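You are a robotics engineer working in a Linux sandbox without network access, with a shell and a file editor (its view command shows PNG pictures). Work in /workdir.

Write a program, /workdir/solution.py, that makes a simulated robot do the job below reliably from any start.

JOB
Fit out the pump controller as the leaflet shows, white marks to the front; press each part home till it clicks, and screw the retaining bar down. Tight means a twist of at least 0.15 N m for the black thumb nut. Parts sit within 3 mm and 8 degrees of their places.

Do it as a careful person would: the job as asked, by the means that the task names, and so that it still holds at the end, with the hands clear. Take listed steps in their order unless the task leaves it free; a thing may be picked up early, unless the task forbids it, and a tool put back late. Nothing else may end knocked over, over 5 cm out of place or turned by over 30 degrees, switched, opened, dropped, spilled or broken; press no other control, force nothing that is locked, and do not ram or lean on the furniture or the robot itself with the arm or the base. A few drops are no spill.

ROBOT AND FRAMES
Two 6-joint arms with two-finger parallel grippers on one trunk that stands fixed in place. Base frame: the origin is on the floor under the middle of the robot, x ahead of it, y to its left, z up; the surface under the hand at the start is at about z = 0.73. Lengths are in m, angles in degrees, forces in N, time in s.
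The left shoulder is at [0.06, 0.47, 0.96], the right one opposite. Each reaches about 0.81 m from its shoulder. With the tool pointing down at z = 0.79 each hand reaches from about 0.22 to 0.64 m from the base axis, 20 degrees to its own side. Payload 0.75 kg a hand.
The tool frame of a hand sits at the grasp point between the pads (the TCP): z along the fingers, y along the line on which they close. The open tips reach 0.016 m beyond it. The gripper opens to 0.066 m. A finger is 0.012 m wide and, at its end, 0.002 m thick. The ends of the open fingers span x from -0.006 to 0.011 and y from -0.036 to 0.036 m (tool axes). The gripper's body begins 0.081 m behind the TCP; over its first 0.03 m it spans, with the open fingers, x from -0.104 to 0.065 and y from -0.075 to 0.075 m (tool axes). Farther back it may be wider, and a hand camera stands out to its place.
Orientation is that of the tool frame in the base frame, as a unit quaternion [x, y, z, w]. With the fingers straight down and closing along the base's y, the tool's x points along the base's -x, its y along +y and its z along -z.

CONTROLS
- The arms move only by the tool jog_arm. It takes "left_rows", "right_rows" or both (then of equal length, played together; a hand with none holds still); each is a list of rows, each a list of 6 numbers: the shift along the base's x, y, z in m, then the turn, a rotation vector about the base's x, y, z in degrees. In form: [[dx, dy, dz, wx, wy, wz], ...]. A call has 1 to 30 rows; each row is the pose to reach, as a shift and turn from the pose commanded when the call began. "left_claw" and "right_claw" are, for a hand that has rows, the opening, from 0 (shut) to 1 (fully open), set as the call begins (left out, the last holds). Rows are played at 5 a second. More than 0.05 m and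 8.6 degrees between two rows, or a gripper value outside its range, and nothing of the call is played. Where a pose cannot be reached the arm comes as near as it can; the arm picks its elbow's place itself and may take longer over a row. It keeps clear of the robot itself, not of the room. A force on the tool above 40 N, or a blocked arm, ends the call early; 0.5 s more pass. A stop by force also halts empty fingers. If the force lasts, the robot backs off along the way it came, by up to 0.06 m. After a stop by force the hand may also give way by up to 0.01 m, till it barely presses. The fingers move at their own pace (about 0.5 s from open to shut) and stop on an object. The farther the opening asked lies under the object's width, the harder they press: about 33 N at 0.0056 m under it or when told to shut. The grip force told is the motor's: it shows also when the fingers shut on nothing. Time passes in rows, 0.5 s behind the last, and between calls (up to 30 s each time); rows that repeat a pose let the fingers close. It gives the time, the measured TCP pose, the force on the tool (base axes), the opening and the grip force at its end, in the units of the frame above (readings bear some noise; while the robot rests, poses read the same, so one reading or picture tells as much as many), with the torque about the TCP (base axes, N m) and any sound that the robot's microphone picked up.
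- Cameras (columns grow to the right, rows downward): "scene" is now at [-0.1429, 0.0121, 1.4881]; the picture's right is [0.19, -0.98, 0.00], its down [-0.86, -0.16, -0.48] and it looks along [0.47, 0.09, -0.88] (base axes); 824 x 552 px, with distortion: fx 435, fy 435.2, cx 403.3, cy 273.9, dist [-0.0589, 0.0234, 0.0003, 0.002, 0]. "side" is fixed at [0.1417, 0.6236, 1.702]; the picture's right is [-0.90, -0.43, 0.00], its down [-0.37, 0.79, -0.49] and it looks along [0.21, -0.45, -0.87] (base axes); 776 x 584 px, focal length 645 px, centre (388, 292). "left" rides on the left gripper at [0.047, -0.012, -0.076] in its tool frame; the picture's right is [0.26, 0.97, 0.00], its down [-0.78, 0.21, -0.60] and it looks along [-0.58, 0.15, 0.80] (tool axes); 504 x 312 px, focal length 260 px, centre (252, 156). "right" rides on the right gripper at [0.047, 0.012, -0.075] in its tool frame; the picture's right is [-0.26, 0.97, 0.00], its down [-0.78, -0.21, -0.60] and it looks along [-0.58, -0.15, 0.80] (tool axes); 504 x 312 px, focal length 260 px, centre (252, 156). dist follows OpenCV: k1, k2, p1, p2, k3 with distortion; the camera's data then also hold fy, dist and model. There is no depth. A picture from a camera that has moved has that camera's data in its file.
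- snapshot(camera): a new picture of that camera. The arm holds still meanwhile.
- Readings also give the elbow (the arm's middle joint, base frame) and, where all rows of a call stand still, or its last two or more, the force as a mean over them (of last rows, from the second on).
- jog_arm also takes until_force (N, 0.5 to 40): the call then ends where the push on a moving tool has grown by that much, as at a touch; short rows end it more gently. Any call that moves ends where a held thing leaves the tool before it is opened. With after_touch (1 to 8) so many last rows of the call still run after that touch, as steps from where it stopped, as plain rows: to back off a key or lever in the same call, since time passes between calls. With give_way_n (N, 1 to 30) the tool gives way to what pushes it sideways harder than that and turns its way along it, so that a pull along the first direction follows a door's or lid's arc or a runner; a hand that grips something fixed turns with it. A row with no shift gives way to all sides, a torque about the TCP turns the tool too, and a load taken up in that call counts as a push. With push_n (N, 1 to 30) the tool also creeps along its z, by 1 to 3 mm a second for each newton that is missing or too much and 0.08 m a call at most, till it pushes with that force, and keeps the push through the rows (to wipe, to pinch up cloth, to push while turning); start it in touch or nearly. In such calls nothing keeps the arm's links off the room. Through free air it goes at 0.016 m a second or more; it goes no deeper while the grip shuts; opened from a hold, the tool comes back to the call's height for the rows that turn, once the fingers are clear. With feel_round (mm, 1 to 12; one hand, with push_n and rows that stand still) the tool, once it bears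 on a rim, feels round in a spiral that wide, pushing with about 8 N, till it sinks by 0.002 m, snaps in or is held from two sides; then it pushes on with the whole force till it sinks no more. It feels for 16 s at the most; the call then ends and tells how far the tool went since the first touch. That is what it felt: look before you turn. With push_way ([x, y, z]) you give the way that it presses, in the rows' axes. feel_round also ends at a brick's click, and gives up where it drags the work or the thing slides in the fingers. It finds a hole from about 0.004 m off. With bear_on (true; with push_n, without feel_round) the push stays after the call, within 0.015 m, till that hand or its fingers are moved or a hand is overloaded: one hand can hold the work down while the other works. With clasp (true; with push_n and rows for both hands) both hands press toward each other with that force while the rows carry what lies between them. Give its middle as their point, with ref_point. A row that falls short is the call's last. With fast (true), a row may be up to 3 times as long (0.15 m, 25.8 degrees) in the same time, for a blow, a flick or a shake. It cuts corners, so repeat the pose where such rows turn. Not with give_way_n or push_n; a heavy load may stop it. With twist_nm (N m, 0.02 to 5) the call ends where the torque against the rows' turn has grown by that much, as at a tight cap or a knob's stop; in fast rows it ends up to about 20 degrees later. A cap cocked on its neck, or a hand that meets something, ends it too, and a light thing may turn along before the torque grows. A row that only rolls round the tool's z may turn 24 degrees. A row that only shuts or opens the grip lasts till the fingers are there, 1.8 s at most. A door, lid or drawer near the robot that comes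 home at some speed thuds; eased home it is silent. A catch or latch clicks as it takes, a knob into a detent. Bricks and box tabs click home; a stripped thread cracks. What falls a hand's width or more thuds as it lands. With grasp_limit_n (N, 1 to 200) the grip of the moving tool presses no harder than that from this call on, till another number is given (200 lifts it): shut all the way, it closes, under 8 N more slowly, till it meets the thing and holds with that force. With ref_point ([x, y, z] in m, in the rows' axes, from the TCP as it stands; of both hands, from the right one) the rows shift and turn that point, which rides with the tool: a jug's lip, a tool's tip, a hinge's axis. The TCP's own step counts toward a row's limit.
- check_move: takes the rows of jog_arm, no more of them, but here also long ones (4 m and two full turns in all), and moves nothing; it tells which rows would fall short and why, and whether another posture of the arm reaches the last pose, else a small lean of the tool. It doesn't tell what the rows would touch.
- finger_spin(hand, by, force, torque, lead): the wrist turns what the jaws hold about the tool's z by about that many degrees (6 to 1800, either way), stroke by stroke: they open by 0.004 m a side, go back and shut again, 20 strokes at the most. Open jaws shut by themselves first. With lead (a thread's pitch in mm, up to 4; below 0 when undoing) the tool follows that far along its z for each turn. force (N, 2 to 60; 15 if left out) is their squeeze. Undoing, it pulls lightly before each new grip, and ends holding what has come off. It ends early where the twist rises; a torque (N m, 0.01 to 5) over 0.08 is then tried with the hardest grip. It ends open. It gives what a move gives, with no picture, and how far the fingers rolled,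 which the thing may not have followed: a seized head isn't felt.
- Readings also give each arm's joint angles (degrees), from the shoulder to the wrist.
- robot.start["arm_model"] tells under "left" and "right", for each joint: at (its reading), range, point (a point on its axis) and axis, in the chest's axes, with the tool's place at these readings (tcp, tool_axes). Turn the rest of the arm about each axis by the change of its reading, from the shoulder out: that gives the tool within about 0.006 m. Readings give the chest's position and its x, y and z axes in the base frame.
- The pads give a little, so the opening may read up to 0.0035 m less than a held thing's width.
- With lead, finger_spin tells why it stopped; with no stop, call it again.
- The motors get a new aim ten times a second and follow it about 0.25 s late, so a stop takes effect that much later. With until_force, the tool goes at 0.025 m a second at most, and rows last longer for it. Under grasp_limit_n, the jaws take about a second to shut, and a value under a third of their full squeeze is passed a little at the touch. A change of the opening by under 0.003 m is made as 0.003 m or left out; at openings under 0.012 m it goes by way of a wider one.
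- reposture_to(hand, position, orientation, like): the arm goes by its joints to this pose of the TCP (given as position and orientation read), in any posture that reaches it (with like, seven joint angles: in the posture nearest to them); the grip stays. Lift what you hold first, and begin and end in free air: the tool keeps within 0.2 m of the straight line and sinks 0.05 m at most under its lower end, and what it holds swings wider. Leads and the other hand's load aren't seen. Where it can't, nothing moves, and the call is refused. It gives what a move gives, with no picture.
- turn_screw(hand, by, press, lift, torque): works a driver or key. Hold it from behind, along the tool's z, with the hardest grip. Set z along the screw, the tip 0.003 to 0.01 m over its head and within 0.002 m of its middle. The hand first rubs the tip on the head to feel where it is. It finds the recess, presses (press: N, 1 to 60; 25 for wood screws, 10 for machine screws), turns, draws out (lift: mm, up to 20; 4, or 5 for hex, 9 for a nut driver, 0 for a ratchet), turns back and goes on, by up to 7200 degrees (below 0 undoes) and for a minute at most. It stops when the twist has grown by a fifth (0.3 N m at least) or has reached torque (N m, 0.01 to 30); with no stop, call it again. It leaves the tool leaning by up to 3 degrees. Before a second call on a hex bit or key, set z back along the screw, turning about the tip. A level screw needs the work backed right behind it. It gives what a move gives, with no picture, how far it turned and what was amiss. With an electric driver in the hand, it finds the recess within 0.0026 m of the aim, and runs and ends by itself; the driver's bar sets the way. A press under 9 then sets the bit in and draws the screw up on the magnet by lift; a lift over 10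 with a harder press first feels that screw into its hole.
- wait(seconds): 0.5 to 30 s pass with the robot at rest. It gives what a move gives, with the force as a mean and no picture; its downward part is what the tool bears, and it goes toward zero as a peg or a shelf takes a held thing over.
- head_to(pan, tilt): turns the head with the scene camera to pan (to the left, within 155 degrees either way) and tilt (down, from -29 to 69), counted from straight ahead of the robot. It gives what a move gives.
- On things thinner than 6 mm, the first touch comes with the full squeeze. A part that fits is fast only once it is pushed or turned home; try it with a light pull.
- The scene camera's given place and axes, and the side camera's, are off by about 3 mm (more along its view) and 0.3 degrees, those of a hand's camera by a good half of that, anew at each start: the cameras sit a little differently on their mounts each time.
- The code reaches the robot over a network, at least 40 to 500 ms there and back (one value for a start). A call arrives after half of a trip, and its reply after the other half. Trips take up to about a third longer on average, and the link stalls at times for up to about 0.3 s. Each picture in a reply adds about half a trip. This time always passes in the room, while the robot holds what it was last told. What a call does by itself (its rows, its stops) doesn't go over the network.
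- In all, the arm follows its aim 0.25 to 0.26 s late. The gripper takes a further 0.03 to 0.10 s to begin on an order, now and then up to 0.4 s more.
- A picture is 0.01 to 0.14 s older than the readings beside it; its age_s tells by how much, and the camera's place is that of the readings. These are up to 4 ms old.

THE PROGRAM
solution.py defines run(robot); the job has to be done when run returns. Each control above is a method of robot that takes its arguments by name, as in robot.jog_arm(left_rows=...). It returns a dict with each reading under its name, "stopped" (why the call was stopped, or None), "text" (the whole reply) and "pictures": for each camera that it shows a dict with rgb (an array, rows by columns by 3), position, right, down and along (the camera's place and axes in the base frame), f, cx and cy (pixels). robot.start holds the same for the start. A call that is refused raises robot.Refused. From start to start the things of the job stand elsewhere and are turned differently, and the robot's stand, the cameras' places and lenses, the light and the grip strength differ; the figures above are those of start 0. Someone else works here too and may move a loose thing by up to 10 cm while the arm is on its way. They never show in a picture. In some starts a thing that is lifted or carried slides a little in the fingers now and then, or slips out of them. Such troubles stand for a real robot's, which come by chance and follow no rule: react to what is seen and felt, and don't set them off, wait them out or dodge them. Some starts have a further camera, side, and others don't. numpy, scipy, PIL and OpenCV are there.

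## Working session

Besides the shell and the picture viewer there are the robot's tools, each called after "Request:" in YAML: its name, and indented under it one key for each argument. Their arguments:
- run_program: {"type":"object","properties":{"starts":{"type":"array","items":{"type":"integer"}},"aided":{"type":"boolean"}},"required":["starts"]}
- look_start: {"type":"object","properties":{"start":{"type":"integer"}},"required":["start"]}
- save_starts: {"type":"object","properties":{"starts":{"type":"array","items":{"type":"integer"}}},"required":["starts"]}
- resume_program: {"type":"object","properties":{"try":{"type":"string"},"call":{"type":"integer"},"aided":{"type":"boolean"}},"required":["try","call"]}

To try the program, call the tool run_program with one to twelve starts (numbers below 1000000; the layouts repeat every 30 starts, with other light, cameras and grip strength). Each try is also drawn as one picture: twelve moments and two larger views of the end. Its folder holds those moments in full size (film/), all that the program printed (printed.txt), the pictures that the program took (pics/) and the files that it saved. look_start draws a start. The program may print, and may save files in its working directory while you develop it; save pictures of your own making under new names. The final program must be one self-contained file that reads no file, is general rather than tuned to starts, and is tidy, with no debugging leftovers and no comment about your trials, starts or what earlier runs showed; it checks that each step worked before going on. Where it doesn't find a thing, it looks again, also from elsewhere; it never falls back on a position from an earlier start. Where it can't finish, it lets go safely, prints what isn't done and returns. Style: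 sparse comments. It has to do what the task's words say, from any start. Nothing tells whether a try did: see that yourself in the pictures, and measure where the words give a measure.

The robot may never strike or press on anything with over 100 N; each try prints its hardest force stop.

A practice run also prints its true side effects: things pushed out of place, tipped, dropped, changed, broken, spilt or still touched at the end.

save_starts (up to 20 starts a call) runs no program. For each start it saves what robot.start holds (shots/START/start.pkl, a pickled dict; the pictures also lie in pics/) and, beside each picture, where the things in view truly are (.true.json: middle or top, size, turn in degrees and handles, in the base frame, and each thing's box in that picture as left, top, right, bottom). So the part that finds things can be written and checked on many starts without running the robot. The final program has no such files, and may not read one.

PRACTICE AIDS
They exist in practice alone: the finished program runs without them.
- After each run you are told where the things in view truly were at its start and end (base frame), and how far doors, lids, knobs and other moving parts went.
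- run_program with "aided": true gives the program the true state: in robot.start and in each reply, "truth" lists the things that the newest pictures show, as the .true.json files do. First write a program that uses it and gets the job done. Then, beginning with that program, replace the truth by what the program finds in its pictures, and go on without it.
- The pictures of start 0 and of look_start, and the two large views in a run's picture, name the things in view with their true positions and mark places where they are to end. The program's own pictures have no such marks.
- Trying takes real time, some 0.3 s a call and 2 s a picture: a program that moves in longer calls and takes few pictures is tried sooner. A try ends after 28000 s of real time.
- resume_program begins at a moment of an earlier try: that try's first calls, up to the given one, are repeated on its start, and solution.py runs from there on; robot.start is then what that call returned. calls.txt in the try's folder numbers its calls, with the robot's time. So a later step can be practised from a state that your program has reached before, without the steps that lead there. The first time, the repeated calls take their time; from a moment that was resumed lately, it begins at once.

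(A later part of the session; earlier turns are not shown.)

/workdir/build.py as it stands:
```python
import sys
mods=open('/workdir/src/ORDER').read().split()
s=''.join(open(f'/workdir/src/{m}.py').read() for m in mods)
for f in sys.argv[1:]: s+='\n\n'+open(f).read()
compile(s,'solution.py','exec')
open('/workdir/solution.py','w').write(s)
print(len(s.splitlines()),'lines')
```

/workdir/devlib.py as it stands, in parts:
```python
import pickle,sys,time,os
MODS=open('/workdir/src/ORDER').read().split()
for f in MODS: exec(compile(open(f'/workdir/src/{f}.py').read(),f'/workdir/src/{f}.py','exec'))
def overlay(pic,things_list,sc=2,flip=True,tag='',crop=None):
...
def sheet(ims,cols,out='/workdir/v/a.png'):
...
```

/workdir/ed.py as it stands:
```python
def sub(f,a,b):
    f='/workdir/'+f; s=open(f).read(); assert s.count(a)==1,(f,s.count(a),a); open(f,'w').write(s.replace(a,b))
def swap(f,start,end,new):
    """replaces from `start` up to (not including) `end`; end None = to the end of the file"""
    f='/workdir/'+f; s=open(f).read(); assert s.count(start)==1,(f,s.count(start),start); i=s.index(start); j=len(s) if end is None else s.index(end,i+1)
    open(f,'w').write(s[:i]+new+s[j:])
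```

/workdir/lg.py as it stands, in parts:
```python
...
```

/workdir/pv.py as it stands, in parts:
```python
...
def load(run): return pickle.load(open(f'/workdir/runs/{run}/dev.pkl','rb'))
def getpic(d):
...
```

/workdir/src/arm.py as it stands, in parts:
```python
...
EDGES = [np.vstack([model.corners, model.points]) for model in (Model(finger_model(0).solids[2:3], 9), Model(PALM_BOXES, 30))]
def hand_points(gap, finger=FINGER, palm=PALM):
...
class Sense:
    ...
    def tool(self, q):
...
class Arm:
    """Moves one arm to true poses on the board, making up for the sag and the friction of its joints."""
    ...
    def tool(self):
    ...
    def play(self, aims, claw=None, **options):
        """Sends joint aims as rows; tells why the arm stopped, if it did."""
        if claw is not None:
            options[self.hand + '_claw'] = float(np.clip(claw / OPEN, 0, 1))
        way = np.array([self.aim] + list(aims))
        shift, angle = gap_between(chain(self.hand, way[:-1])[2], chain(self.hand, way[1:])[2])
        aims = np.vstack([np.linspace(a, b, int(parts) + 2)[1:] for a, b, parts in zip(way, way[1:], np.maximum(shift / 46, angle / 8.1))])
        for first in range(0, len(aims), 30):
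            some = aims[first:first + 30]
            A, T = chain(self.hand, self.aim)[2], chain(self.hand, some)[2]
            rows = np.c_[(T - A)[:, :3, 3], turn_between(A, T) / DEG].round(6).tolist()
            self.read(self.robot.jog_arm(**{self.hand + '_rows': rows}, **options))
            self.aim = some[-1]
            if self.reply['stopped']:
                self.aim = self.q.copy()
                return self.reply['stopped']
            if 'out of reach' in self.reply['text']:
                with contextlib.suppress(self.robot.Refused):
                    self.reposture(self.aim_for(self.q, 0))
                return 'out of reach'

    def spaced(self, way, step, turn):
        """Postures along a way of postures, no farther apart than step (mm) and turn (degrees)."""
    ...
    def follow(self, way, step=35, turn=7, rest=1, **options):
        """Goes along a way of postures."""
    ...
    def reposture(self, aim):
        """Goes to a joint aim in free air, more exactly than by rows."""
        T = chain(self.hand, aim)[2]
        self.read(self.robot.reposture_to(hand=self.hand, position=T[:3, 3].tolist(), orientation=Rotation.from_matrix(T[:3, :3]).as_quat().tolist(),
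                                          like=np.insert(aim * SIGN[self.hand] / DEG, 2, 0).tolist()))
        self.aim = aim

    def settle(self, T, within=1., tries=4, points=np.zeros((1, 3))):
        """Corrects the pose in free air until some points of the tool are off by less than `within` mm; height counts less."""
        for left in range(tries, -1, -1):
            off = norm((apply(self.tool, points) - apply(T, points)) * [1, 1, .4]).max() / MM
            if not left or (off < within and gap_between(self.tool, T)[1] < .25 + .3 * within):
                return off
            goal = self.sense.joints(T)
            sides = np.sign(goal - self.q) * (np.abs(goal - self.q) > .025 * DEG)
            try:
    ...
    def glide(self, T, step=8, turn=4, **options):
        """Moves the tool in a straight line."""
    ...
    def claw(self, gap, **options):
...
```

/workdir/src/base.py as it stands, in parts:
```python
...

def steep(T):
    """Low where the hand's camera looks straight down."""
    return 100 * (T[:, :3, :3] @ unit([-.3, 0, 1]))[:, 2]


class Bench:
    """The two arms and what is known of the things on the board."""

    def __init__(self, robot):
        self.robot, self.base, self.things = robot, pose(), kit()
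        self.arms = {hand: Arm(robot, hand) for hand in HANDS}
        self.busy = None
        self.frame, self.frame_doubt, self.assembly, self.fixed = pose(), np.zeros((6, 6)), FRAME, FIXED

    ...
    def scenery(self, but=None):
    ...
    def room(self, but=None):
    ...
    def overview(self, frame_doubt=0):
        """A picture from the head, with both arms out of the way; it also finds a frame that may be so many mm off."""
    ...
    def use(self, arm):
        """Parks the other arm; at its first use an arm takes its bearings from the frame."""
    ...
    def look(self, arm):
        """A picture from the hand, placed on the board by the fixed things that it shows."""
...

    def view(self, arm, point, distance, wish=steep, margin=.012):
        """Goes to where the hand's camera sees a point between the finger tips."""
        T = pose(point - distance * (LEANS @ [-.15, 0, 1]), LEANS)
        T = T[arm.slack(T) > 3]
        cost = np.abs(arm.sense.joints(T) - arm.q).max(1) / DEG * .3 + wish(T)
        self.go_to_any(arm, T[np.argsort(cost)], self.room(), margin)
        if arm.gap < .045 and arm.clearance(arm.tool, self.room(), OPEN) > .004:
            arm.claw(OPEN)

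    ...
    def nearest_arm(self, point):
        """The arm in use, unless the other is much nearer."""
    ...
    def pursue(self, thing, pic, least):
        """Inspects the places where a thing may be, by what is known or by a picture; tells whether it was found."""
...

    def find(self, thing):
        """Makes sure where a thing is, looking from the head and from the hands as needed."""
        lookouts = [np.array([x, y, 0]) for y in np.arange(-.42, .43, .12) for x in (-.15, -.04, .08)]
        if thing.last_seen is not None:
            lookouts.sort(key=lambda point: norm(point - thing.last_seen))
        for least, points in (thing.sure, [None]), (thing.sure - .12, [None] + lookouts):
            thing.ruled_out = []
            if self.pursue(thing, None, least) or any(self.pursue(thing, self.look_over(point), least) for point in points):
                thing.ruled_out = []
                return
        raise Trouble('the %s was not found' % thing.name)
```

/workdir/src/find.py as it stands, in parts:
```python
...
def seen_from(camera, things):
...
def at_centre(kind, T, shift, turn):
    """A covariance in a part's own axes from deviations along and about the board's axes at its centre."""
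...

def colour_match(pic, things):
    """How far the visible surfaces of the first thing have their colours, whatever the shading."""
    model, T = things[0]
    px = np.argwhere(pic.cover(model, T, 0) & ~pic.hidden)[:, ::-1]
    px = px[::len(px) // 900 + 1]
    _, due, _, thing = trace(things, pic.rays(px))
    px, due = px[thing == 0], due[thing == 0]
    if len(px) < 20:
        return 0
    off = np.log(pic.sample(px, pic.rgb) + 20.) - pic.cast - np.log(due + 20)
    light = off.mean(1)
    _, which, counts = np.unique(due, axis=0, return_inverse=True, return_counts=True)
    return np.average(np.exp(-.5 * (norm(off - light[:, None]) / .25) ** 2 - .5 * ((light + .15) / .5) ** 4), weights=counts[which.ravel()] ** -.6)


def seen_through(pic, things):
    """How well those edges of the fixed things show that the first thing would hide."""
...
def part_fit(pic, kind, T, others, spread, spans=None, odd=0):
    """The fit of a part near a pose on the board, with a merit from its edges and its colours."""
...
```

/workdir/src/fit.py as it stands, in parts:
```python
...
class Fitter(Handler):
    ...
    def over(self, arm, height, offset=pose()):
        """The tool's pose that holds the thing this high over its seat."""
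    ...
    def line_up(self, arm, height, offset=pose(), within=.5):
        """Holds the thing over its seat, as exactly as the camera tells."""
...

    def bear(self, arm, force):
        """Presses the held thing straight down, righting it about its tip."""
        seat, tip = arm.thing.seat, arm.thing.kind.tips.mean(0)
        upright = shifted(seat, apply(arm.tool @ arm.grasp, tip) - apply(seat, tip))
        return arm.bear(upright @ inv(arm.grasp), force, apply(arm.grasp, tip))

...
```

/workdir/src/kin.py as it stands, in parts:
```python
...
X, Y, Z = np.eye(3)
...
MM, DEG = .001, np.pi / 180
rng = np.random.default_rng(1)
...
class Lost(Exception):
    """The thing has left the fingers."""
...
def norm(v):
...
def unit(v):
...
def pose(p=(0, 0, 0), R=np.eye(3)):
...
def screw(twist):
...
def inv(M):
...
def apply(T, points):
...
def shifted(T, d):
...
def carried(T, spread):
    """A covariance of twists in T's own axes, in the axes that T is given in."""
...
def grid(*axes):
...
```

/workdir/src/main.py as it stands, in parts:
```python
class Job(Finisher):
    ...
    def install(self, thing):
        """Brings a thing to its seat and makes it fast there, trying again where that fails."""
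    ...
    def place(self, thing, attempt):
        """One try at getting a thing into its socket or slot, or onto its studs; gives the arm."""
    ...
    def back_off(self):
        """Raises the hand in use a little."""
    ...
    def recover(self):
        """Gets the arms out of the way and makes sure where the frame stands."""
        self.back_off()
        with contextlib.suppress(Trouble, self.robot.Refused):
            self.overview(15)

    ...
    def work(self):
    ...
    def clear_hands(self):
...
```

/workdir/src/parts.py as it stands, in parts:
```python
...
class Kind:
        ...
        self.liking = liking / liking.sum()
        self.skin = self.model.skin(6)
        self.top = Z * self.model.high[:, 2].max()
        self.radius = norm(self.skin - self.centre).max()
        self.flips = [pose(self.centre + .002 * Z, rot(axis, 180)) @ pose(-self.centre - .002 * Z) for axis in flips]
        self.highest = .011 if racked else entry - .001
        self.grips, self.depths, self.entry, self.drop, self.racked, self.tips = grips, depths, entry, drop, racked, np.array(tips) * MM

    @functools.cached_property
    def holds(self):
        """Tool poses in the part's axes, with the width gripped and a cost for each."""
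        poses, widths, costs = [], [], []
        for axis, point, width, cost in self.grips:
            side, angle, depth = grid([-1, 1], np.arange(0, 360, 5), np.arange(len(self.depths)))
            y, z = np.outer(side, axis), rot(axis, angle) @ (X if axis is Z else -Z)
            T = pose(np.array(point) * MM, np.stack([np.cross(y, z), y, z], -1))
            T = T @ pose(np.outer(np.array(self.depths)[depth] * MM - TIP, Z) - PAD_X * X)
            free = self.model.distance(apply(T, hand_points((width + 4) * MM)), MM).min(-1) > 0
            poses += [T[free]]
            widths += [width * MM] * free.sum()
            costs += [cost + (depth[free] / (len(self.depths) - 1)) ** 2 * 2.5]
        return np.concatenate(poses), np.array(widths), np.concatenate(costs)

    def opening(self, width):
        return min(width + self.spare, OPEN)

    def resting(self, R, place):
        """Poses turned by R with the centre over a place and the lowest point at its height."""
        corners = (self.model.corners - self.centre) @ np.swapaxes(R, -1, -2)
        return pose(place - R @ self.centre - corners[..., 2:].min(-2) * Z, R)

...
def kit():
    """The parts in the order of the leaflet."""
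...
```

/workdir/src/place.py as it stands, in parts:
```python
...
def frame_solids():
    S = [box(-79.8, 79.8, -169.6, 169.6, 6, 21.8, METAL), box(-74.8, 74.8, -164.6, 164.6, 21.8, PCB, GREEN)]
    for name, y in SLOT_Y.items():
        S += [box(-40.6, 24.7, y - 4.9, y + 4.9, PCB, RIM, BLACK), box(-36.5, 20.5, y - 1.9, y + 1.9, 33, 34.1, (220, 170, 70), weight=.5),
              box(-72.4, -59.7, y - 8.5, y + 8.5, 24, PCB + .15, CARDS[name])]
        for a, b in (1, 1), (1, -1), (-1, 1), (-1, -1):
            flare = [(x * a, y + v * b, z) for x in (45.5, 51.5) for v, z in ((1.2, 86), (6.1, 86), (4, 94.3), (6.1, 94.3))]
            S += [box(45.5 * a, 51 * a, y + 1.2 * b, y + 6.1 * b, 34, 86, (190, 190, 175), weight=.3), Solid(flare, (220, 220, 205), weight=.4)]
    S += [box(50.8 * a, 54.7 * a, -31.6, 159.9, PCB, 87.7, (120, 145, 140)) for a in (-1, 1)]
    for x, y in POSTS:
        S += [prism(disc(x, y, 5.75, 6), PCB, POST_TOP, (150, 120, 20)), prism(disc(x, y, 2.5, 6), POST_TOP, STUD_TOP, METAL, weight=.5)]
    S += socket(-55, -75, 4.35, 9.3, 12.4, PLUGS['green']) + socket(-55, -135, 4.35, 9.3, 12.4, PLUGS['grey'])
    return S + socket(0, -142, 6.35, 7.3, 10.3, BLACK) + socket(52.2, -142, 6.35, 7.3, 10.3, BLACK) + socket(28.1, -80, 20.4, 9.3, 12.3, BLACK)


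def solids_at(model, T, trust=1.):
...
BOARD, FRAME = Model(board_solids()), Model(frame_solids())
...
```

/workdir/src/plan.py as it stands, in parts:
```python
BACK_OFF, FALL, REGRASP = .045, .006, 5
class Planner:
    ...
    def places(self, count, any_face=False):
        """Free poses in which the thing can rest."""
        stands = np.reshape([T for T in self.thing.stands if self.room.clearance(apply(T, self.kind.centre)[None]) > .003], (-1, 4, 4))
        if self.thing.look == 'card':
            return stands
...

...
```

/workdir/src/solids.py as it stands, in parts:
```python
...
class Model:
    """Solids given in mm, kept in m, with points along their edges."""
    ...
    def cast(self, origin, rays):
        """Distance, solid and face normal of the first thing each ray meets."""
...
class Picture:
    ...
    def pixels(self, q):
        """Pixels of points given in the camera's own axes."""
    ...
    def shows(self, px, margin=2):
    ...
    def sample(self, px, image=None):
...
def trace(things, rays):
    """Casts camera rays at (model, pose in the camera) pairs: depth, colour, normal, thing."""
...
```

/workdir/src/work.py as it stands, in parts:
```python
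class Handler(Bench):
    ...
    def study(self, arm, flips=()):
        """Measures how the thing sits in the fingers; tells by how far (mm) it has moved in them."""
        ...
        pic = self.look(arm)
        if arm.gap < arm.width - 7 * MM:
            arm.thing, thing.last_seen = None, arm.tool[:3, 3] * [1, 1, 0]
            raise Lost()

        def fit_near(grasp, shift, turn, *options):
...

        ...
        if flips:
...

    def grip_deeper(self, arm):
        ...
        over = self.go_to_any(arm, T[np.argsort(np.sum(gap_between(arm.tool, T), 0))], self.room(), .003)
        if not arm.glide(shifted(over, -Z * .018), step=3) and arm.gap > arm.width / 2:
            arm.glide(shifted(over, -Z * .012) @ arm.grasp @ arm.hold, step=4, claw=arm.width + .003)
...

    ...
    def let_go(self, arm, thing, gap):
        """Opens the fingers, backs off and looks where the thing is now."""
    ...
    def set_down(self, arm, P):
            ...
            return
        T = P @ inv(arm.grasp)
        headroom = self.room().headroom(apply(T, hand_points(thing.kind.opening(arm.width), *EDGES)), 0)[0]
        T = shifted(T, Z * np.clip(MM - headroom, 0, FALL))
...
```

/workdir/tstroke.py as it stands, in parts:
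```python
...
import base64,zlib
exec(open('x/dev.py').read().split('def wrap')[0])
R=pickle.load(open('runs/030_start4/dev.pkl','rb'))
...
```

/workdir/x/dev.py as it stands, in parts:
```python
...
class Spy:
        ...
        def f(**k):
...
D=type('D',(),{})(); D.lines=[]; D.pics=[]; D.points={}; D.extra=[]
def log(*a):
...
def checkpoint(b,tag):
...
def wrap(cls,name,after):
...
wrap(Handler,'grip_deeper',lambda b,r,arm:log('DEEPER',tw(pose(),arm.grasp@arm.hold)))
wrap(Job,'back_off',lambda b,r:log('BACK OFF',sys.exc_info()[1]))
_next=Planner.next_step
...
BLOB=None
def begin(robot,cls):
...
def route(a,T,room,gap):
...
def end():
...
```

Request:
resume_program:
  try: "034_start14"
  call: 279

```text
start 14: the program ran to its end; ended at 696 s after 62 calls; force stops 0; side effects: none; picture: runs/035_start14/film.png
truly, at the start (base frame, m): retaining bar middle [0.287, 0.51, 0.756], turned -90.0 degrees; red plug-in card middle [0.417, 0.464, 0.793], turned -90.0 degrees; yellow plug-in card middle [0.417, 0.599, 0.793], turned -90.0 degrees; blue plug-in card middle [0.417, 0.511, 0.793], turned 90.0 degrees; black plug-in card middle [0.417, 0.419, 0.793], turned -90.0 degrees; orange plug-in card middle [0.417, 0.554, 0.793], turned -90.0 degrees; supply module middle [0.521, -0.164, 0.76], turned 19.0 degrees; amber relay middle [0.243, 0.06, 0.75], turned 96.0 degrees; amber relay middle [0.42, -0.076, 0.75], turned 25.0 degrees; green terminal plug middle [0.271, 0.001, 0.748], turned 29.0 degrees; grey terminal plug middle [0.298, -0.091, 0.748], turned 40.0 degrees; black thumb nut middle [0.354, -0.06, 0.747], turned 69.0 degrees; black thumb nut middle [0.436, -0.003, 0.747], turned -154.0 degrees; controller frame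 middle [0.392, 0.2, 0.807], turned -90.0 degrees; controller kit board middle [0.362, 0.2, 0.745], turned -90.0 degrees
truly, at the end (base frame, m): retaining bar middle [0.287, 0.51, 0.756], turned -90.0 degrees; red plug-in card middle [0.393, 0.328, 0.82], turned -90.0 degrees; yellow plug-in card middle [0.392, 0.296, 0.819], turned -90.0 degrees; blue plug-in card middle [0.417, 0.512, 0.793], turned 90.0 degrees; black plug-in card middle [0.417, 0.418, 0.793], turned -90.0 degrees; orange plug-in card middle [0.417, 0.553, 0.793], turned -90.0 degrees; supply module middle [0.42, 0.12, 0.798], turned -90.0 degrees; amber relay middle [0.392, 0.058, 0.788], turned -90.0 degrees; amber relay middle [0.444, 0.058, 0.788], turned -91.0 degrees; green terminal plug middle [0.337, 0.125, 0.779], turned -90.0 degrees; grey terminal plug middle [0.337, 0.065, 0.779], turned -90.0 degrees; black thumb nut middle [0.354, -0.06, 0.747], turned 69.0 degrees; black thumb nut middle [0.408, -0.016, 0.747], turned -155.0 degrees; controller frame middle [0.392, 0.2, 0.807], turned -90.0 degrees; controller kit board middle [0.362, 0.2, 0.745], turned -90.0 degrees; controller leaflet middle [0.707, 0.428, 0.863], turned -90.0 degrees
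341 calls 182 s
```

```bash
cd /workdir; python lg.py 035_start14 0 999 'frame|bear' 170
```

```text
283  confirm p0 red card True 0.68 0.35 0.82 [24.3 261.9 58.2] up [-0 0.02 1.]
283 plan red card 0 0.50 L w14 c0.0 1>0(seat)
285  confirm p1 red card True 0.74 0.57 1.02 [24.4 262.3 57.9] up [0 0.03 1.]
290  study p2 LOOSE 0.21 8.29 0.73 moved 18.36 [-0.9 0.5 -16.4 -0.1 0.9 -1.1] gap 13.0 
290 picked True 13.00 32.90
296  study p3 firm 0.71 2.82 0.71 moved 1.10 gap 13.0 
296 DEEPER [-0.4 0.5 -0.3 0.1 -0.3 0.1]
296 plan red card 0 0.20 L w14 c0.0 -1>0(seat)
298  study p4 LOOSE 0.63 5.63 0.68 moved 3.53 [-1.1 0 -2.8 -0.4 0.9 0.1] gap 13.0 [-0.8 0.4 66.9 0.6 0.3 -0.1]
298 plan red card 0 0.20 L w14 c0.0 -1>0(seat)
300  study p5 firm 0.70 0.06 0.70 moved 0.20 gap 13.0 [-0.1 0 72.9 -0.1 -0 -0.3]
300 ## point over red card
302  study p6 firm 0.64 0.71 0.65 moved 0.80 gap 13.0 [3.4 0.1 67.7 -0.1 -5.4 -0.2]
302  lined [3.4 0.1 67.7 -0.1 -5.4 -0.2]
304  study p7 firm 0.71 0.72 0.71 moved 0.91 gap 13.0 [1.1 0.8 41.4 0 0.3 0.2]
307  pushed 1 [0.9 0.9 -0.3 0 -0.1 -0.]
309  study p8 firm 0.65 0.26 0.66 moved 0.56 gap 13.0 [0.5 1.1 -0.4 0.3 0.3 -0.]
309  IN 1 [0.5 1.1 -0.4 0.3 0.3 -0.]
312 ## point released
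313  rise p9 red card 0 0.71 [0.1 0.1 -0.3 -0.4 0.7 0.1]
313 ## point done red card
316  confirm p10 yellow card True 0.76 0.35 0.93 [24.5 397.8 57.8] up [-0 0.04 1.]
316 plan yellow card 0 0.77 L w14 c0.0 2>0(seat)
318  confirm p11 yellow card True 0.74 0.61 1.04 [24.3 398.2 57.8] up [0 0.04 1.]
323  study p12 firm 0.59 2.80 0.60 moved 0.94 gap 13.0 
323 picked True 13.00 32.90
323 plan yellow card 0 0.47 L w14 c0.0 -1>0(seat)
325  study p13 firm 0.64 0.20 0.64 moved 0.47 gap 13.0 [1 -1.3 71 -0.4 -0.5 0.2]
325 ## point over yellow card
327  study p14 firm 0.61 0.14 0.60 moved 0.49 gap 13.0 [3.7 -0.2 67 -0.3 -5.2 -0.1]
327  lined [3.7 -0.2 67 -0.3 -5.2 -0.1]
329  study p15 firm 0.64 0.04 0.64 moved 0.23 gap 13.0 [0.5 0.4 41.8 0.2 -0.1 0.1]
335  pushed 1 [-0.5 1 -1.5 0.2 0.5 0.]
337  study p16 firm 0.67 0.55 0.67 moved 0.85 gap 13.0 [-0.5 0.1 -1.8 0 -0.3 0.6]
337  IN 1 [-0.5 0.1 -1.8 0 -0.3 0.6]
340 ## point released
341  rise p17 yellow card 0 0.74 [-0 -0 -0.2 0.1 -0.6 0.7]
341 ## point done yellow card
341 ## point end
```

```bash
cd /workdir; python pv.py 3 -0.8 0 034_start14 81 82 83 84 89 90
```

```text
(no output)
```

View /workdir/v/a.png

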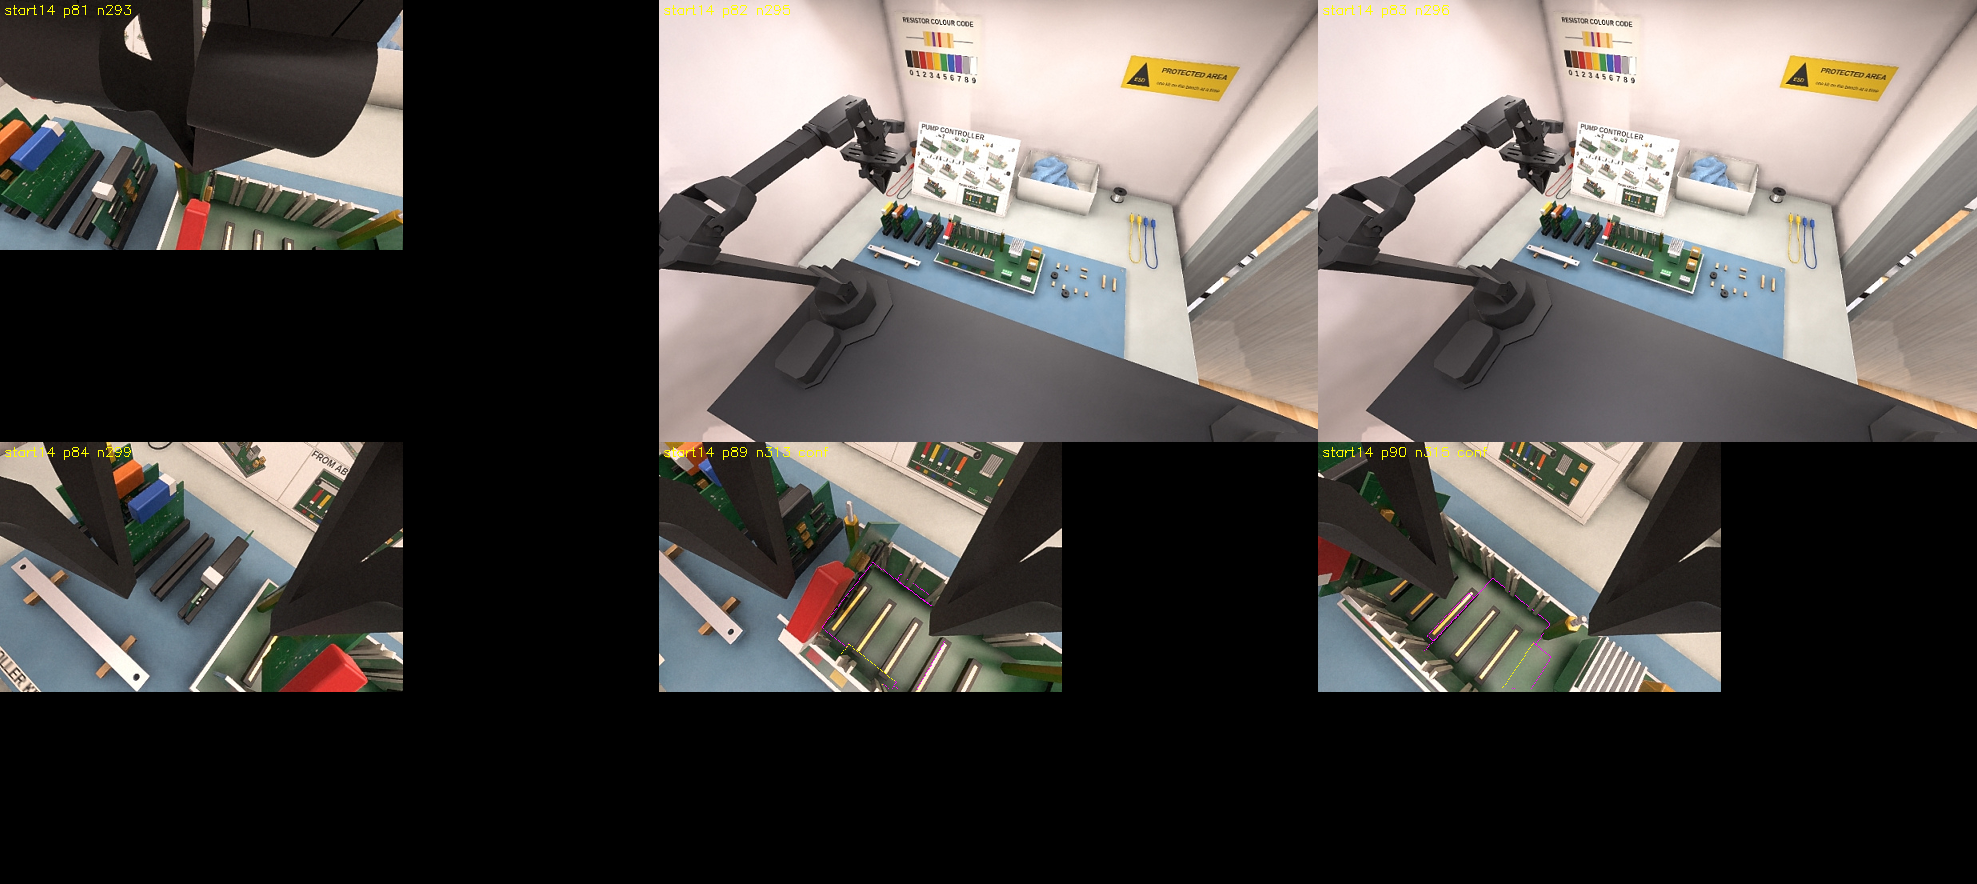

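```bash
cd /workdir; cat > src/fallen.py <<'EOF'


class Witness:
    """A placed picture that tells how much better a part, in some poses, explains its colours than the known things do."""

    def __init__(self, pic, kind, others):
        self.pic, self.kind = pic, kind
        px = np.stack(np.meshgrid(*[np.arange(0, n, 2) for n in pic.size]), -1)
        parts = [trace(seen_from(pic.place, others), rays)[:2] for rays in np.array_split(pic.rays(px.reshape(-1, 2)), 8)]
        depth, due = (np.concatenate(part) for part in zip(*parts))
        tone = np.log(pic.sample(px, cv2.GaussianBlur(pic.rgb.astype('f4'), (0, 0), .8)) + 20) - pic.cast
        known = cv2.dilate(np.nan_to_num(suits(tone, due.reshape(tone.shape)), nan=1), np.ones((2, 2)))
        self.gains = np.array([np.log((suits(tone, colour) + .1) / (known + .1)) * pic.shows(px) for colour in kind.model.colours], 'f4')
        self.depth = depth.reshape(known.shape)

    def gain(self, q, solid, gains):
        i, j = (np.clip(np.rint(k / 2), 0, n - 1).astype('i4') for k, n in zip(self.pic.pixels(q).T[::-1], self.depth.shape))
        return gains[solid, i.T, j.T] * (norm(q) < self.depth[i.T, j.T] + .004)

    def spots(self, points, solid):
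        """How much the picture speaks for a solid of the part being at each of some points."""
        return self.gain(apply(inv(self.pic.place), points), solid, cv2.GaussianBlur(np.maximum(self.gains[solid], 0), (0, 0), 2)[None].repeat(solid + 1, 0))

    def support(self, T):
        ways, points, solids, weights = self.kind.aspects
        T = inv(self.pic.place) @ T
        view = (np.einsum('nk,nkj->nj', -apply(T, self.kind.centre), T[:, :3, :3]) @ ways.T).argmax(1)
        return (self.gain(apply(T.astype('f4'), points[view]), solids[view], self.gains) * weights[view]).sum(1)


def rough_poses(witnesses, kind, near):
    """Different poses, of any tilt, that best explain the colours of some pictures."""
    anchor = np.array(kind.grips[0][1]) * MM
    solid = kind.model.cast(anchor + Y, -Y[None])[1][0]
    points = near + np.c_[tuple(grid(*[np.arange(-.16, .16, .005)] * 2, np.arange(0, .19, .005)))]
    odds = np.sum([np.sqrt(w.spots(points, solid)) for w in witnesses], 0) ** 8 + 1e-9
    T = pose(points[rng.choice(len(points), 40000, p=odds / odds.sum(dtype='f8'))], Rotation.random(40000, rng).as_matrix())

    def support(T):
        return np.concatenate([sum(w.support(some @ pose(-anchor)) for w in witnesses) for some in np.array_split(T, len(T) // 4000 + 1)])

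    score = support(T)
    for count, size in (400, 1), (300, .7), (200, .5), (120, .35), (80, .25), (80, .15):
        T = T[np.argsort(-score)[:count], None] @ screw(rng.normal(size=(count, 40, 6)) * np.repeat([5 * MM, 14 * DEG], 3) * size * (np.arange(40) > 0)[:, None])
        score = support(T.reshape(-1, 4, 4)).reshape(count, -1)
        T, score = T[np.arange(count), score.argmax(1)], score.max(1)
    chosen = []
    for S in T[np.argsort(-score)] @ pose(-anchor):
        if all(norm(apply(S, kind.model.corners) - apply(other, kind.model.corners)).max() > .15 * kind.radius for other in chosen):
            chosen.append(S)
    return chosen[:12]


def joint_fit(pics, kind, T, others):
    """The merit and the pose of a part fitted to some pictures one after the other."""
    for shift, turn, spans in (2, 3, None), (1, 1.5, (3, 2)):
        spread, merits = at_centre(kind, T, shift, turn), []
        for pic in pics:
            fit = part_fit(pic, kind, T, others, spread + carried(inv(T), pic.spread), spans)
            T, spread = fit.on_board, inv(inv(spread) + inv(fit.noise + carried(inv(T), pic.spread)))
            merits.append(fit.merit)
    return np.mean(merits), T


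def fallen_pose(pics, kind, near, others):
    """The merit and the pose of a part that has fallen near a point and may lie anyhow."""
    poses = rough_poses([Witness(pic, kind, others) for pic in pics], kind, near)
    fits = [joint_fit(pics, kind, T, others) for T in poses]
    best = max(fits, key=lambda f: f[0])[1]
    return max(fits + [joint_fit(pics, kind, best @ flip, others) for flip in kind.flips], key=lambda f: f[0])
EOF
cat > t.py <<'EOF'
from ed import *
sub('src/find.py',"""    off = np.log(pic.sample(px, pic.rgb) + 20.) - pic.cast - np.log(due + 20)
    light = off.mean(1)
""","")
sub('src/find.py',"np.average(np.exp(-.5 * (norm(off - light[:, None]) / .25) ** 2 - .5 * ((light + .15) / .5) ** 4), weights","np.average(suits(np.log(pic.sample(px, pic.rgb) + 20.) - pic.cast, due), weights")
sub('src/find.py','def colour_match(pic, things):\n    """How far the visible surfaces of the first thing have their colours, whatever the shading."""','''def suits(tone, colour):
    """How far tones (logarithms) suit a colour, whatever the shading."""
    off = tone - np.log(colour + 20)
    light = off.mean(-1)
    return np.exp(-.5 * (norm(off - light[..., None]) / .25) ** 2 - .5 * ((light + .15) / .5) ** 4)


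def colour_match(pic, things):
    """How far the visible surfaces of the first thing have their colours."""''')
sub('src/parts.py',"    def opening(self",'''    @functools.cached_property
    def aspects(self):
        """For many ways of looking at the part: the way, some points seen, their solids and their weights."""
        aspects = []
        for way in unit(rng.normal(size=(500, 3))):
            eye = self.centre + .27 * way
            rays = unit(np.cross(way, rng.uniform(-1, 1, (4000, 3))) * self.radius - .27 * way)
            depth, solid, _ = self.model.cast(eye, rays)
            hits = np.flatnonzero(solid >= 0)
            odds = np.bincount(solid[hits])[solid[hits]] ** -.5
            some = rng.choice(hits, 90, p=odds / odds.sum())
            aspects.append((way, (eye + rays[some] * depth[some, None]).astype('f4'), solid[some], np.full(90, odds.sum() / 90)))
        return [np.array(column) for column in zip(*aspects)]

    def opening(self''')
sub('src/ORDER','find base','find fallen base')
EOF
python t.py; cat > t13.py <<'EOF'
from pv import *
R=load(sys.argv[1]); K=kit(); i=int(sys.argv[2]); near=np.array(eval(sys.argv[3]))*MM; ks=list(map(int,sys.argv[4:]))
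d=R['pics'][ks[0]]
fixed=Model(BOARD.solids+solids_at(FRAME,d['frame'])+[s for t,dn in zip(K,d['done']) if dn for s in solids_at(t.kind.model,d['frame']@t.seat,.5)])
others=[(fixed,pose())]+[(K[j].kind.model,S) for j,S in enumerate(d['poses']) if S is not None and j!=i and not d['done'][j]]
pics=[getpic(R['pics'][k]) for k in ks]
for p in pics: p.fixed=fixed
kind=K[i].kind; t0=time.time(); kind.aspects; print('aspects',time.time()-t0)
W=[Witness(p,kind,others) for p in pics]; print('witness',time.time()-t0)
poses=rough_poses(W,kind,near); print('rough',time.time()-t0)
fits=[joint_fit(pics,kind,T,others) for T in poses]; print('fit',time.time()-t0)
for T,(m,S) in zip(poses,fits): print('%.1f'%sum(w.support(T[None])[0] for w in W),(apply(T,kind.centre)/MM).round(),T[2,:3].round(2),'%.2f'%m,'%.1f'%sum(w.support(S[None])[0] for w in W),(apply(S,kind.centre)/MM).round(),S[2,:3].round(2),S[0,:3].round(2))
S=max(fits,key=lambda f:f[0])[1]
ims=[overlay(p,[seen_from(p.place,[(kind.model,S)]+others),seen_from(p.place,[(kind.model,poses[0])]+others)],sc=1,flip=False) for p in pics]
for w in W:
    g=w.gains[[min(3,len(w.gains)-1),0,min(2,len(w.gains)-1)]].transpose(1,2,0); ims.append(cv2.resize(np.clip(g*100,0,255).astype('u1'),None,fx=2,fy=2))
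sheet(ims,len(pics))
EOF
python pv.py 4 -0.6 0 034_start14 84-91; python t13.py 034_start14 5 "(0,128,0)" 81 84 89; cp v/a.png v/b.png
```

```text
aspects 0.5399184226989746
witness 1.1790032386779785
rough 4.539200067520142
fit 9.531086444854736
77.1 [ -2. 134. 102.] [0.63 0.1  0.77] 0.88 61.8 [ -4. 126. 107.] [0.61 0.04 0.79] [ 0.79 -0.01 -0.62]
77.0 [ -7. 134.  99.] [0.62 0.06 0.78] 0.88 61.8 [ -4. 126. 107.] [0.61 0.04 0.79] [ 0.79 -0.01 -0.61]
71.7 [ -6. 125. 102.] [ 0.59 -0.01  0.81] 0.88 61.8 [ -4. 126. 107.] [0.61 0.04 0.79] [ 0.79 -0.01 -0.61]
68.8 [-25. 127.  92.] [-0.03  0.03  1.  ] 0.67 54.0 [-23. 127.  97.] [0.06 0.04 1.  ] [ 1.   -0.03 -0.05]
68.3 [-31. 126.  98.] [-0.08  0.07  0.99] 0.65 42.7 [-30. 128. 102.] [-0.05  0.05  1.  ] [ 1.   -0.01  0.05]
68.0 [-16. 127.  93.] [0.16 0.05 0.99] 0.65 34.4 [-15. 127.  97.] [0.25 0.03 0.97] [ 0.97 -0.05 -0.25]
67.8 [-25. 127.  93.] [-0.05  0.06  1.  ] 0.60 49.5 [-28. 128.  96.] [-0.08  0.03  1.  ] [1.   0.02 0.08]
66.6 [ -3. 125. 103.] [0.56 0.1  0.82] 0.88 61.8 [ -4. 126. 107.] [0.61 0.04 0.79] [ 0.79 -0.01 -0.62]
66.3 [-10. 123.  95.] [0.42 0.04 0.9 ] 0.49 44.1 [ -8. 127.  98.] [0.41 0.04 0.91] [ 0.91  0.06 -0.41]
64.9 [ -2. 137. 101.] [0.75 0.25 0.61] 0.65 47.4 [ -0. 130. 105.] [0.66 0.11 0.74] [ 0.75 -0.01 -0.67]
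64.9 [-26. 121. 103.] [-0.03  0.03  1.  ] 0.63 46.6 [-26. 128. 100.] [0.01 0.04 1.  ] [ 1.   -0.02 -0.01]
64.9 [-26. 131.  97.] [-0.01  0.14  0.99] 0.66 51.2 [-26. 127.  98.] [0.02 0.04 1.  ] [ 1.   -0.03 -0.02]
```

View /workdir/v/b.png

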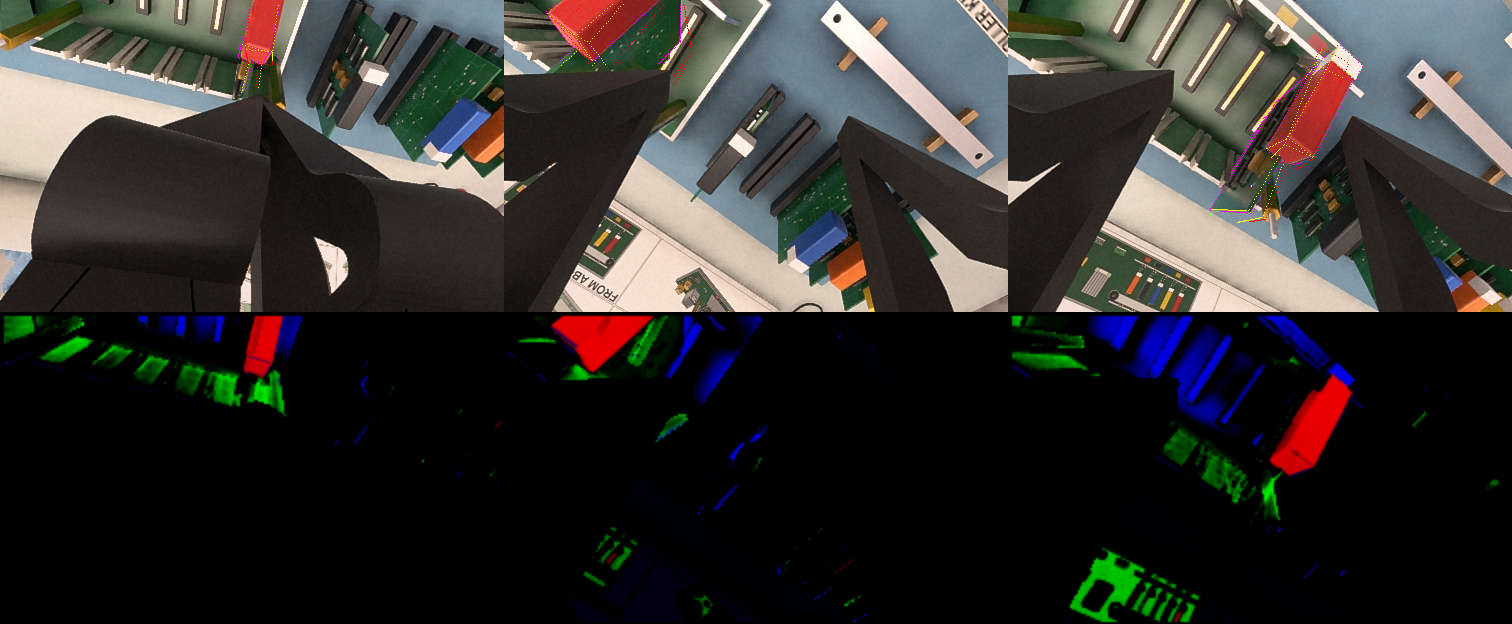

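```bash
cd /workdir; cat > t14.py <<'EOF'
from pv import *
from collections import defaultdict
acc=defaultdict(list)
for run in ('034_start2','034_start8','034_start12','034_start5'):
    R=load(run)
    for d in R['pics'][3:130:3]:
        if d['cam']=='scene' or any(d['done'][5:]): continue
        p=getpic(d); px=np.c_[tuple(grid(np.arange(4,500,5),np.arange(4,308,5)))]; px=px[p.shows(px)]
        T=p.place; dep,which,n=p.fixed.cast(T[:3,3],p.rays(px)@T[:3,:3].T)
        c=(p.sample(px,p.rgb)+20.)/np.exp(p.cast)-20
        for k,nn,cc in zip(which,n,c):
            if k>=0:
                s=p.fixed.solids[k]; size=np.ptp(s.corners,axis=0)
                key=(tuple(s.colour.astype(int)),int(np.sign(s.corners[:,0].mean())) if size[1]>150 and size[0]<10 else 0,tuple(np.rint(nn).astype(int)))
                acc[key].append(cc)
for k in sorted(acc):
    if len(acc[k])>250: print([int(x) for x in k[0]],k[1],[int(x) for x in k[2]],len(acc[k]),np.median(acc[k],0).round(),np.percentile(np.mean(acc[k],1),[15,85]).round())
EOF
python t14.py
```

```text
[45, 43, 45] 0 [-1, 0, 0] 921 [14. 23. 19.] [ 8. 66.]
[45, 43, 45] 0 [0, -1, 0] 7710 [18. 33. 32.] [12. 89.]
[45, 43, 45] 0 [0, 0, 1] 14549 [68. 81. 71.] [ 46. 115.]
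[45, 43, 45] 0 [0, 1, 0] 770 [41. 59. 48.] [19. 91.]
[45, 43, 45] 0 [1, 0, 0] 840 [34. 49. 40.] [ 19. 122.]
[60, 115, 70] 0 [0, -1, 0] 286 [66. 96. 87.] [ 25. 132.]
[60, 115, 70] 0 [0, 0, 1] 72617 [ 68. 118.  85.] [ 65. 125.]
[85, 185, 110] 0 [-1, 0, 0] 297 [22. 66. 36.] [25. 91.]
[85, 185, 110] 0 [0, -1, 0] 277 [26. 68. 39.] [ 26. 113.]
[85, 185, 110] 0 [0, 0, 1] 2053 [ 49. 121.  68.] [ 44. 139.]
[85, 185, 110] 0 [1, 0, 0] 544 [29. 83. 44.] [33. 98.]
[105, 145, 180] 0 [0, 0, 1] 181379 [104. 144. 173.] [108. 159.]
[120, 145, 140] -1 [-1, 0, 0] 2473 [ 75. 100. 100.] [ 70. 144.]
[120, 145, 140] -1 [0, -1, 0] 543 [ 54. 101.  77.] [ 60. 101.]
[120, 145, 140] -1 [1, 0, 0] 1451 [66. 91. 72.] [ 59. 112.]
[120, 145, 140] 1 [-1, 0, 0] 1673 [68. 86. 67.] [ 54. 107.]
[120, 145, 140] 1 [0, -1, 0] 510 [ 75. 107.  95.] [ 73. 134.]
[120, 145, 140] 1 [1, 0, 0] 317 [ 72. 113.  99.] [ 76. 113.]
[150, 120, 20] 0 [-1, -1, 0] 348 [84. 84. 34.] [ 40. 121.]
[150, 120, 20] 0 [-1, 0, 0] 481 [53. 74. 23.] [ 31. 123.]
[150, 120, 20] 0 [-1, 1, 0] 259 [51. 73. 16.] [41. 91.]
[150, 120, 20] 0 [0, -1, 0] 918 [92. 92. 36.] [ 31. 130.]
[150, 120, 20] 0 [0, 0, 1] 310 [115.  96.  29.] [ 39. 152.]
[150, 120, 20] 0 [0, 1, 0] 266 [84. 84. 36.] [39. 91.]
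[150, 120, 20] 0 [1, 0, 0] 305 [57. 59. 15.] [ 28. 121.]
[160, 160, 168] 0 [-1, 0, 0] 367 [48. 61. 56.] [40. 82.]
[160, 160, 168] 0 [0, 0, 1] 2712 [110. 123. 118.] [ 69. 171.]
[160, 160, 168] 0 [1, 0, 0] 1064 [60. 74. 67.] [ 51. 107.]
[190, 190, 175] 0 [-1, 0, 0] 511 [118. 130. 121.] [ 90. 146.]
[190, 190, 175] 0 [0, -1, 0] 867 [74. 81. 70.] [ 57. 115.]
[190, 190, 175] 0 [0, 1, 0] 262 [59. 68. 61.] [42. 90.]
[190, 190, 175] 0 [1, 0, 0] 302 [129. 142. 122.] [101. 155.]
[195, 200, 190] 0 [0, 0, 1] 53849 [173. 187. 191.] [125. 224.]
[200, 205, 205] 0 [-1, 0, 0] 948 [ 87. 108. 114.] [ 76. 130.]
[200, 205, 205] 0 [-1, 1, 0] 372 [127. 137. 137.] [ 84. 195.]
[200, 205, 205] 0 [0, -1, 0] 2192 [ 79. 107. 134.] [ 96. 135.]
[200, 205, 205] 0 [0, 0, 1] 6915 [178. 199. 198.] [131. 231.]
[200, 205, 205] 0 [1, 0, 0] 276 [ 98. 129. 143.] [109. 142.]
[210, 115, 50] 0 [0, 0, 1] 367 [145.  89.  52.] [ 63. 120.]
[215, 170, 120] 0 [-1, 0, 0] 590 [77. 75. 68.] [ 53. 115.]
[215, 170, 120] 0 [0, -1, 0] 2181 [62. 58. 51.] [39. 93.]
[215, 170, 120] 0 [0, 0, 1] 3719 [193. 181. 147.] [151. 197.]
[215, 170, 120] 0 [0, 1, 0] 1147 [87. 82. 64.] [ 60. 114.]
[220, 170, 70] 0 [0, 0, 1] 846 [180. 184. 127.] [100. 213.]
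```

```bash
cd /workdir; cat > t.py <<'EOF'
from ed import *
sub('src/place.py','(120, 145, 140)','(85, 112, 98)')
sub('src/arm.py',"""            self.aim = some[-1]
            if self.reply['stopped']:
                self.aim = self.q.copy()
                return self.reply['stopped']
""","""            self.aim = self.q.copy() if self.reply['stopped'] else some[-1]
            self.mind_load()
            if self.reply['stopped']:
                return self.reply['stopped']
""")
sub('src/arm.py',"""        self.aim = aim

""","""        self.aim = aim
        self.mind_load()

    def mind_load(self):
        thing = self.thing
        if thing and (self.gap < self.width - 7 * MM or 'left the tool' in (self.reply['stopped'] or '')):
            self.thing, thing.last_seen = None, apply(self.tool @ self.grasp, thing.kind.centre) * [1, 1, 0]
            raise Lost()

""")
sub('src/work.py',"""        if arm.gap < arm.width - 7 * MM:
            arm.thing, thing.last_seen = None, arm.tool[:3, 3] * [1, 1, 0]
            raise Lost()
""","")
sub('src/work.py',"step=3) and arm.gap > arm.width / 2:","step=3):")
swap('src/work.py',"        T = P @ inv(arm.grasp)\n",None,'''        hover, *stages = (.026, .013, -.0015) if thing.kind.racked else (.005, -.0015)
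        if thing.kind.racked:
            self.hold_still(arm, shifted(P, Z * hover), .5)
        T = P @ inv(arm.grasp)
        headroom = self.room().headroom(apply(T, hand_points(thing.kind.opening(arm.width), *EDGES)), 0)[0]
        T = shifted(T, Z * np.clip(MM - headroom, 0, FALL))
        if not thing.kind.racked:
            arm.glide(shifted(T, Z * hover))
            arm.settle(shifted(T, Z * hover), 1.2, 2)
        if any(arm.glide(shifted(T, Z * height), step=2.5) or (arm.tool - T)[2, 3] > max(height, 0) + .004 for height in stages):
            arm.glide(shifted(T, Z * thing.kind.lift))
            thing.stops = []
            thing.shunned.append((arm, T))
            return
        self.let_go(arm, thing, thing.kind.opening(arm.width))

    def hold_still(self, arm, P, within):
        """Holds the thing at a pose in free air, as exactly as the camera tells."""
        arm.glide(P @ inv(arm.grasp))
        for _ in range(4):
            frame = self.frame
            self.study(arm)
            before = arm.reply
            arm.settle(P @ inv(arm.grasp), within, 2, apply(arm.grasp, arm.thing.kind.tips))
            if arm.reply is before:
                return
''')
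sub('src/plan.py',"if self.thing.look == 'card':","if self.kind.racked and not any_face:")
swap('src/base.py',"def steep(T):","class Bench:",'''def facing(way, weight):
    """A cost of tool poses that is low where the hand's camera looks this way."""
    return lambda T: -weight * T[:, :3, :3] @ unit([-.3, 0, 1]) @ unit(way)


''')
sub('src/base.py',"wish=steep","wish=facing(-Z, 100)")
sub('src/base.py',"    def find(self, thing):",'''    def comb(self, thing):
        """Seeks a thing that may lie anyhow, near where it was last seen, in pictures from several sides."""
        size, arm, pics = min(thing.kind.radius, .07), self.nearest_arm(thing.last_seen), []
        self.use(arm)
        for way in (0, 0, -1), (0, .6, -1), (.6, 0, -1), (0, -.6, -1):
            with contextlib.suppress(Trouble):
                self.view(arm, thing.last_seen + Z * size, .11 + .8 * size, facing(way, 300))
                pics.append(self.look(arm))
        merit, T = fallen_pose(pics, thing.kind, thing.last_seen, self.scenery()) if pics else (0, None)
        self.combed = merit, T
        if merit > thing.sure - .2:
            thing.pose, thing.rough, thing.merit, thing.votes = T, merit < thing.sure - .05, merit, 0 * thing.votes

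    def find(self, thing):''')
sub('src/base.py',"""            thing.ruled_out = []
            if self.pursue(thing, None, least) or""","""            thing.ruled_out = []
            if not self.pursue(thing, None, least) and thing.last_seen is not None:
                self.comb(thing)
            if self.pursue(thing, None, least) or""")
sub('src/fallen.py',"merits.append(fit.merit)","merits.append(fit.merit)")
sub('src/fallen.py',"""    return np.mean(merits), T
""","""    through = np.mean([seen_through(pic, seen_from(pic.place, [(kind.model, T)] + others)) for pic in pics])
    return np.mean(merits) - max(through - .25, 0), T
""")
sub('src/main.py',"""        self.back_off()
        with contextlib.suppress(Trouble, self.robot.Refused):
            self.overview(15)""","""        with contextlib.suppress(Trouble, Lost, self.robot.Refused):
            self.back_off()
            self.overview(15)""")
sub('x/dev.py',"wrap(Job,'back_off'","""def a_comb(b,r,t):
    m,T=b.combed
    if T is None: return log('COMB none')
    for d in D.pics[-4:]: d['show'].append((b.things.index(t),T)); d['tag']+=' comb'
    log('COMB p%d'%(len(D.pics)-1),t.name,m,np.round(t.last_seen/MM),np.round(apply(T,t.kind.centre)/MM,1),'up',T[2,:3].round(2))
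wrap(Bench,'comb',a_comb)
wrap(Job,'back_off'""")
EOF
python t.py; grep -n "line_up" src/*.py x/dev.py
```

```text
src/fit.py:55:    def line_up(self, arm, height, offset=pose(), within=.5):
src/fit.py:74:        self.line_up(arm, entry + .003, offset)
src/fit.py:91:        self.line_up(arm, entry + .008, offset @ swung(corner, 3, 0, 0, -5), 1)
src/nuts.py:12:        self.line_up(arm, kind.entry + .003, offset, .7)
x/dev.py:69:wrap(Fitter,'line_up',lambda b,r,arm,*k,**kw:log(' lined',tiperr(arm)))
```

```bash
cd /workdir; cat > t.py <<'EOF'
from ed import *
swap('src/work.py',"    def hold_still(",None,'''    def hold_still(self, arm, goal, within):
        """Brings the tool to goal(), which depends on how the thing is held, as exactly as the camera tells."""
        arm.glide(goal())
        for _ in range(4):
            self.study(arm)
            before = arm.reply
            arm.settle(goal(), within, 2, apply(arm.grasp, arm.thing.kind.tips))
            if arm.reply is before:
                return
''')
sub('src/work.py',"self.hold_still(arm, shifted(P, Z * hover), .5)","self.hold_still(arm, lambda: shifted(P, Z * hover) @ inv(arm.grasp), .6)")
swap('src/fit.py',"    def line_up(","    def bear(",'''    def line_up(self, arm, height, offset, within=.5):
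        self.hold_still(arm, lambda: self.over(arm, height, offset), within)

''')
EOF
python t.py; cat > x/drop.py <<'EOF'
_travel=Arm.travel; DROP={}
def travel(a,T,room,gap=None):
    if a.thing and a.thing.name in DROP:
        share=DROP.pop(a.thing.name); way=a.spaced([a.q]+list(a.route(T,room,gap)),8,3); k=int(max(share,0)*(len(way)-1))
        if k: a.follow(way[1:k+1])
        log('DROP',a.thing.name,share,np.round(apply(a.tool@a.grasp,a.thing.kind.centre)/MM))
        a.claw(a.width+.006); a.claw(0)
    return _travel(a,T,room,gap)
Arm.travel=travel
def run(robot):
    b=None
    try:
        b=begin(robot,Job); r=np.random.default_rng(int(abs(sum(robot.start['left_joint angles']))*100)+SEED)
        if not BLOB:
            for t in sorted(b.things,key=lambda t:t.sure):
                if not t.stands:
                    with contextlib.suppress(Trouble): b.find(t)
            checkpoint(b,'surveyed')
        todo=CHOOSE(b,r)
        for t in todo:
            if t.done: continue
            if r.random()<SHARE: DROP[t.name]=r.uniform(-.25,1)
            try: b.install(t)
            except Trouble as e:
                log('FAILED',e); checkpoint(b,'failed '+t.name); b.clear_hands()
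                if b.busy and b.busy.thing or t.pose is None: break
    except Trouble as e: log('FAILED',e)
    except Exception: log('CRASH',traceback.format_exc()[-700:].replace('\n','|'))
    end(); print('done',[t.name for t in b.things if t.done])
EOF
cat > x/n.py <<'EOF'
SEED=0; SHARE=.7
def CHOOSE(b,r): return b.things[5:11]
EOF
python build.py x/dev.py x/n.py x/drop.py
```

```text
2184 lines
```

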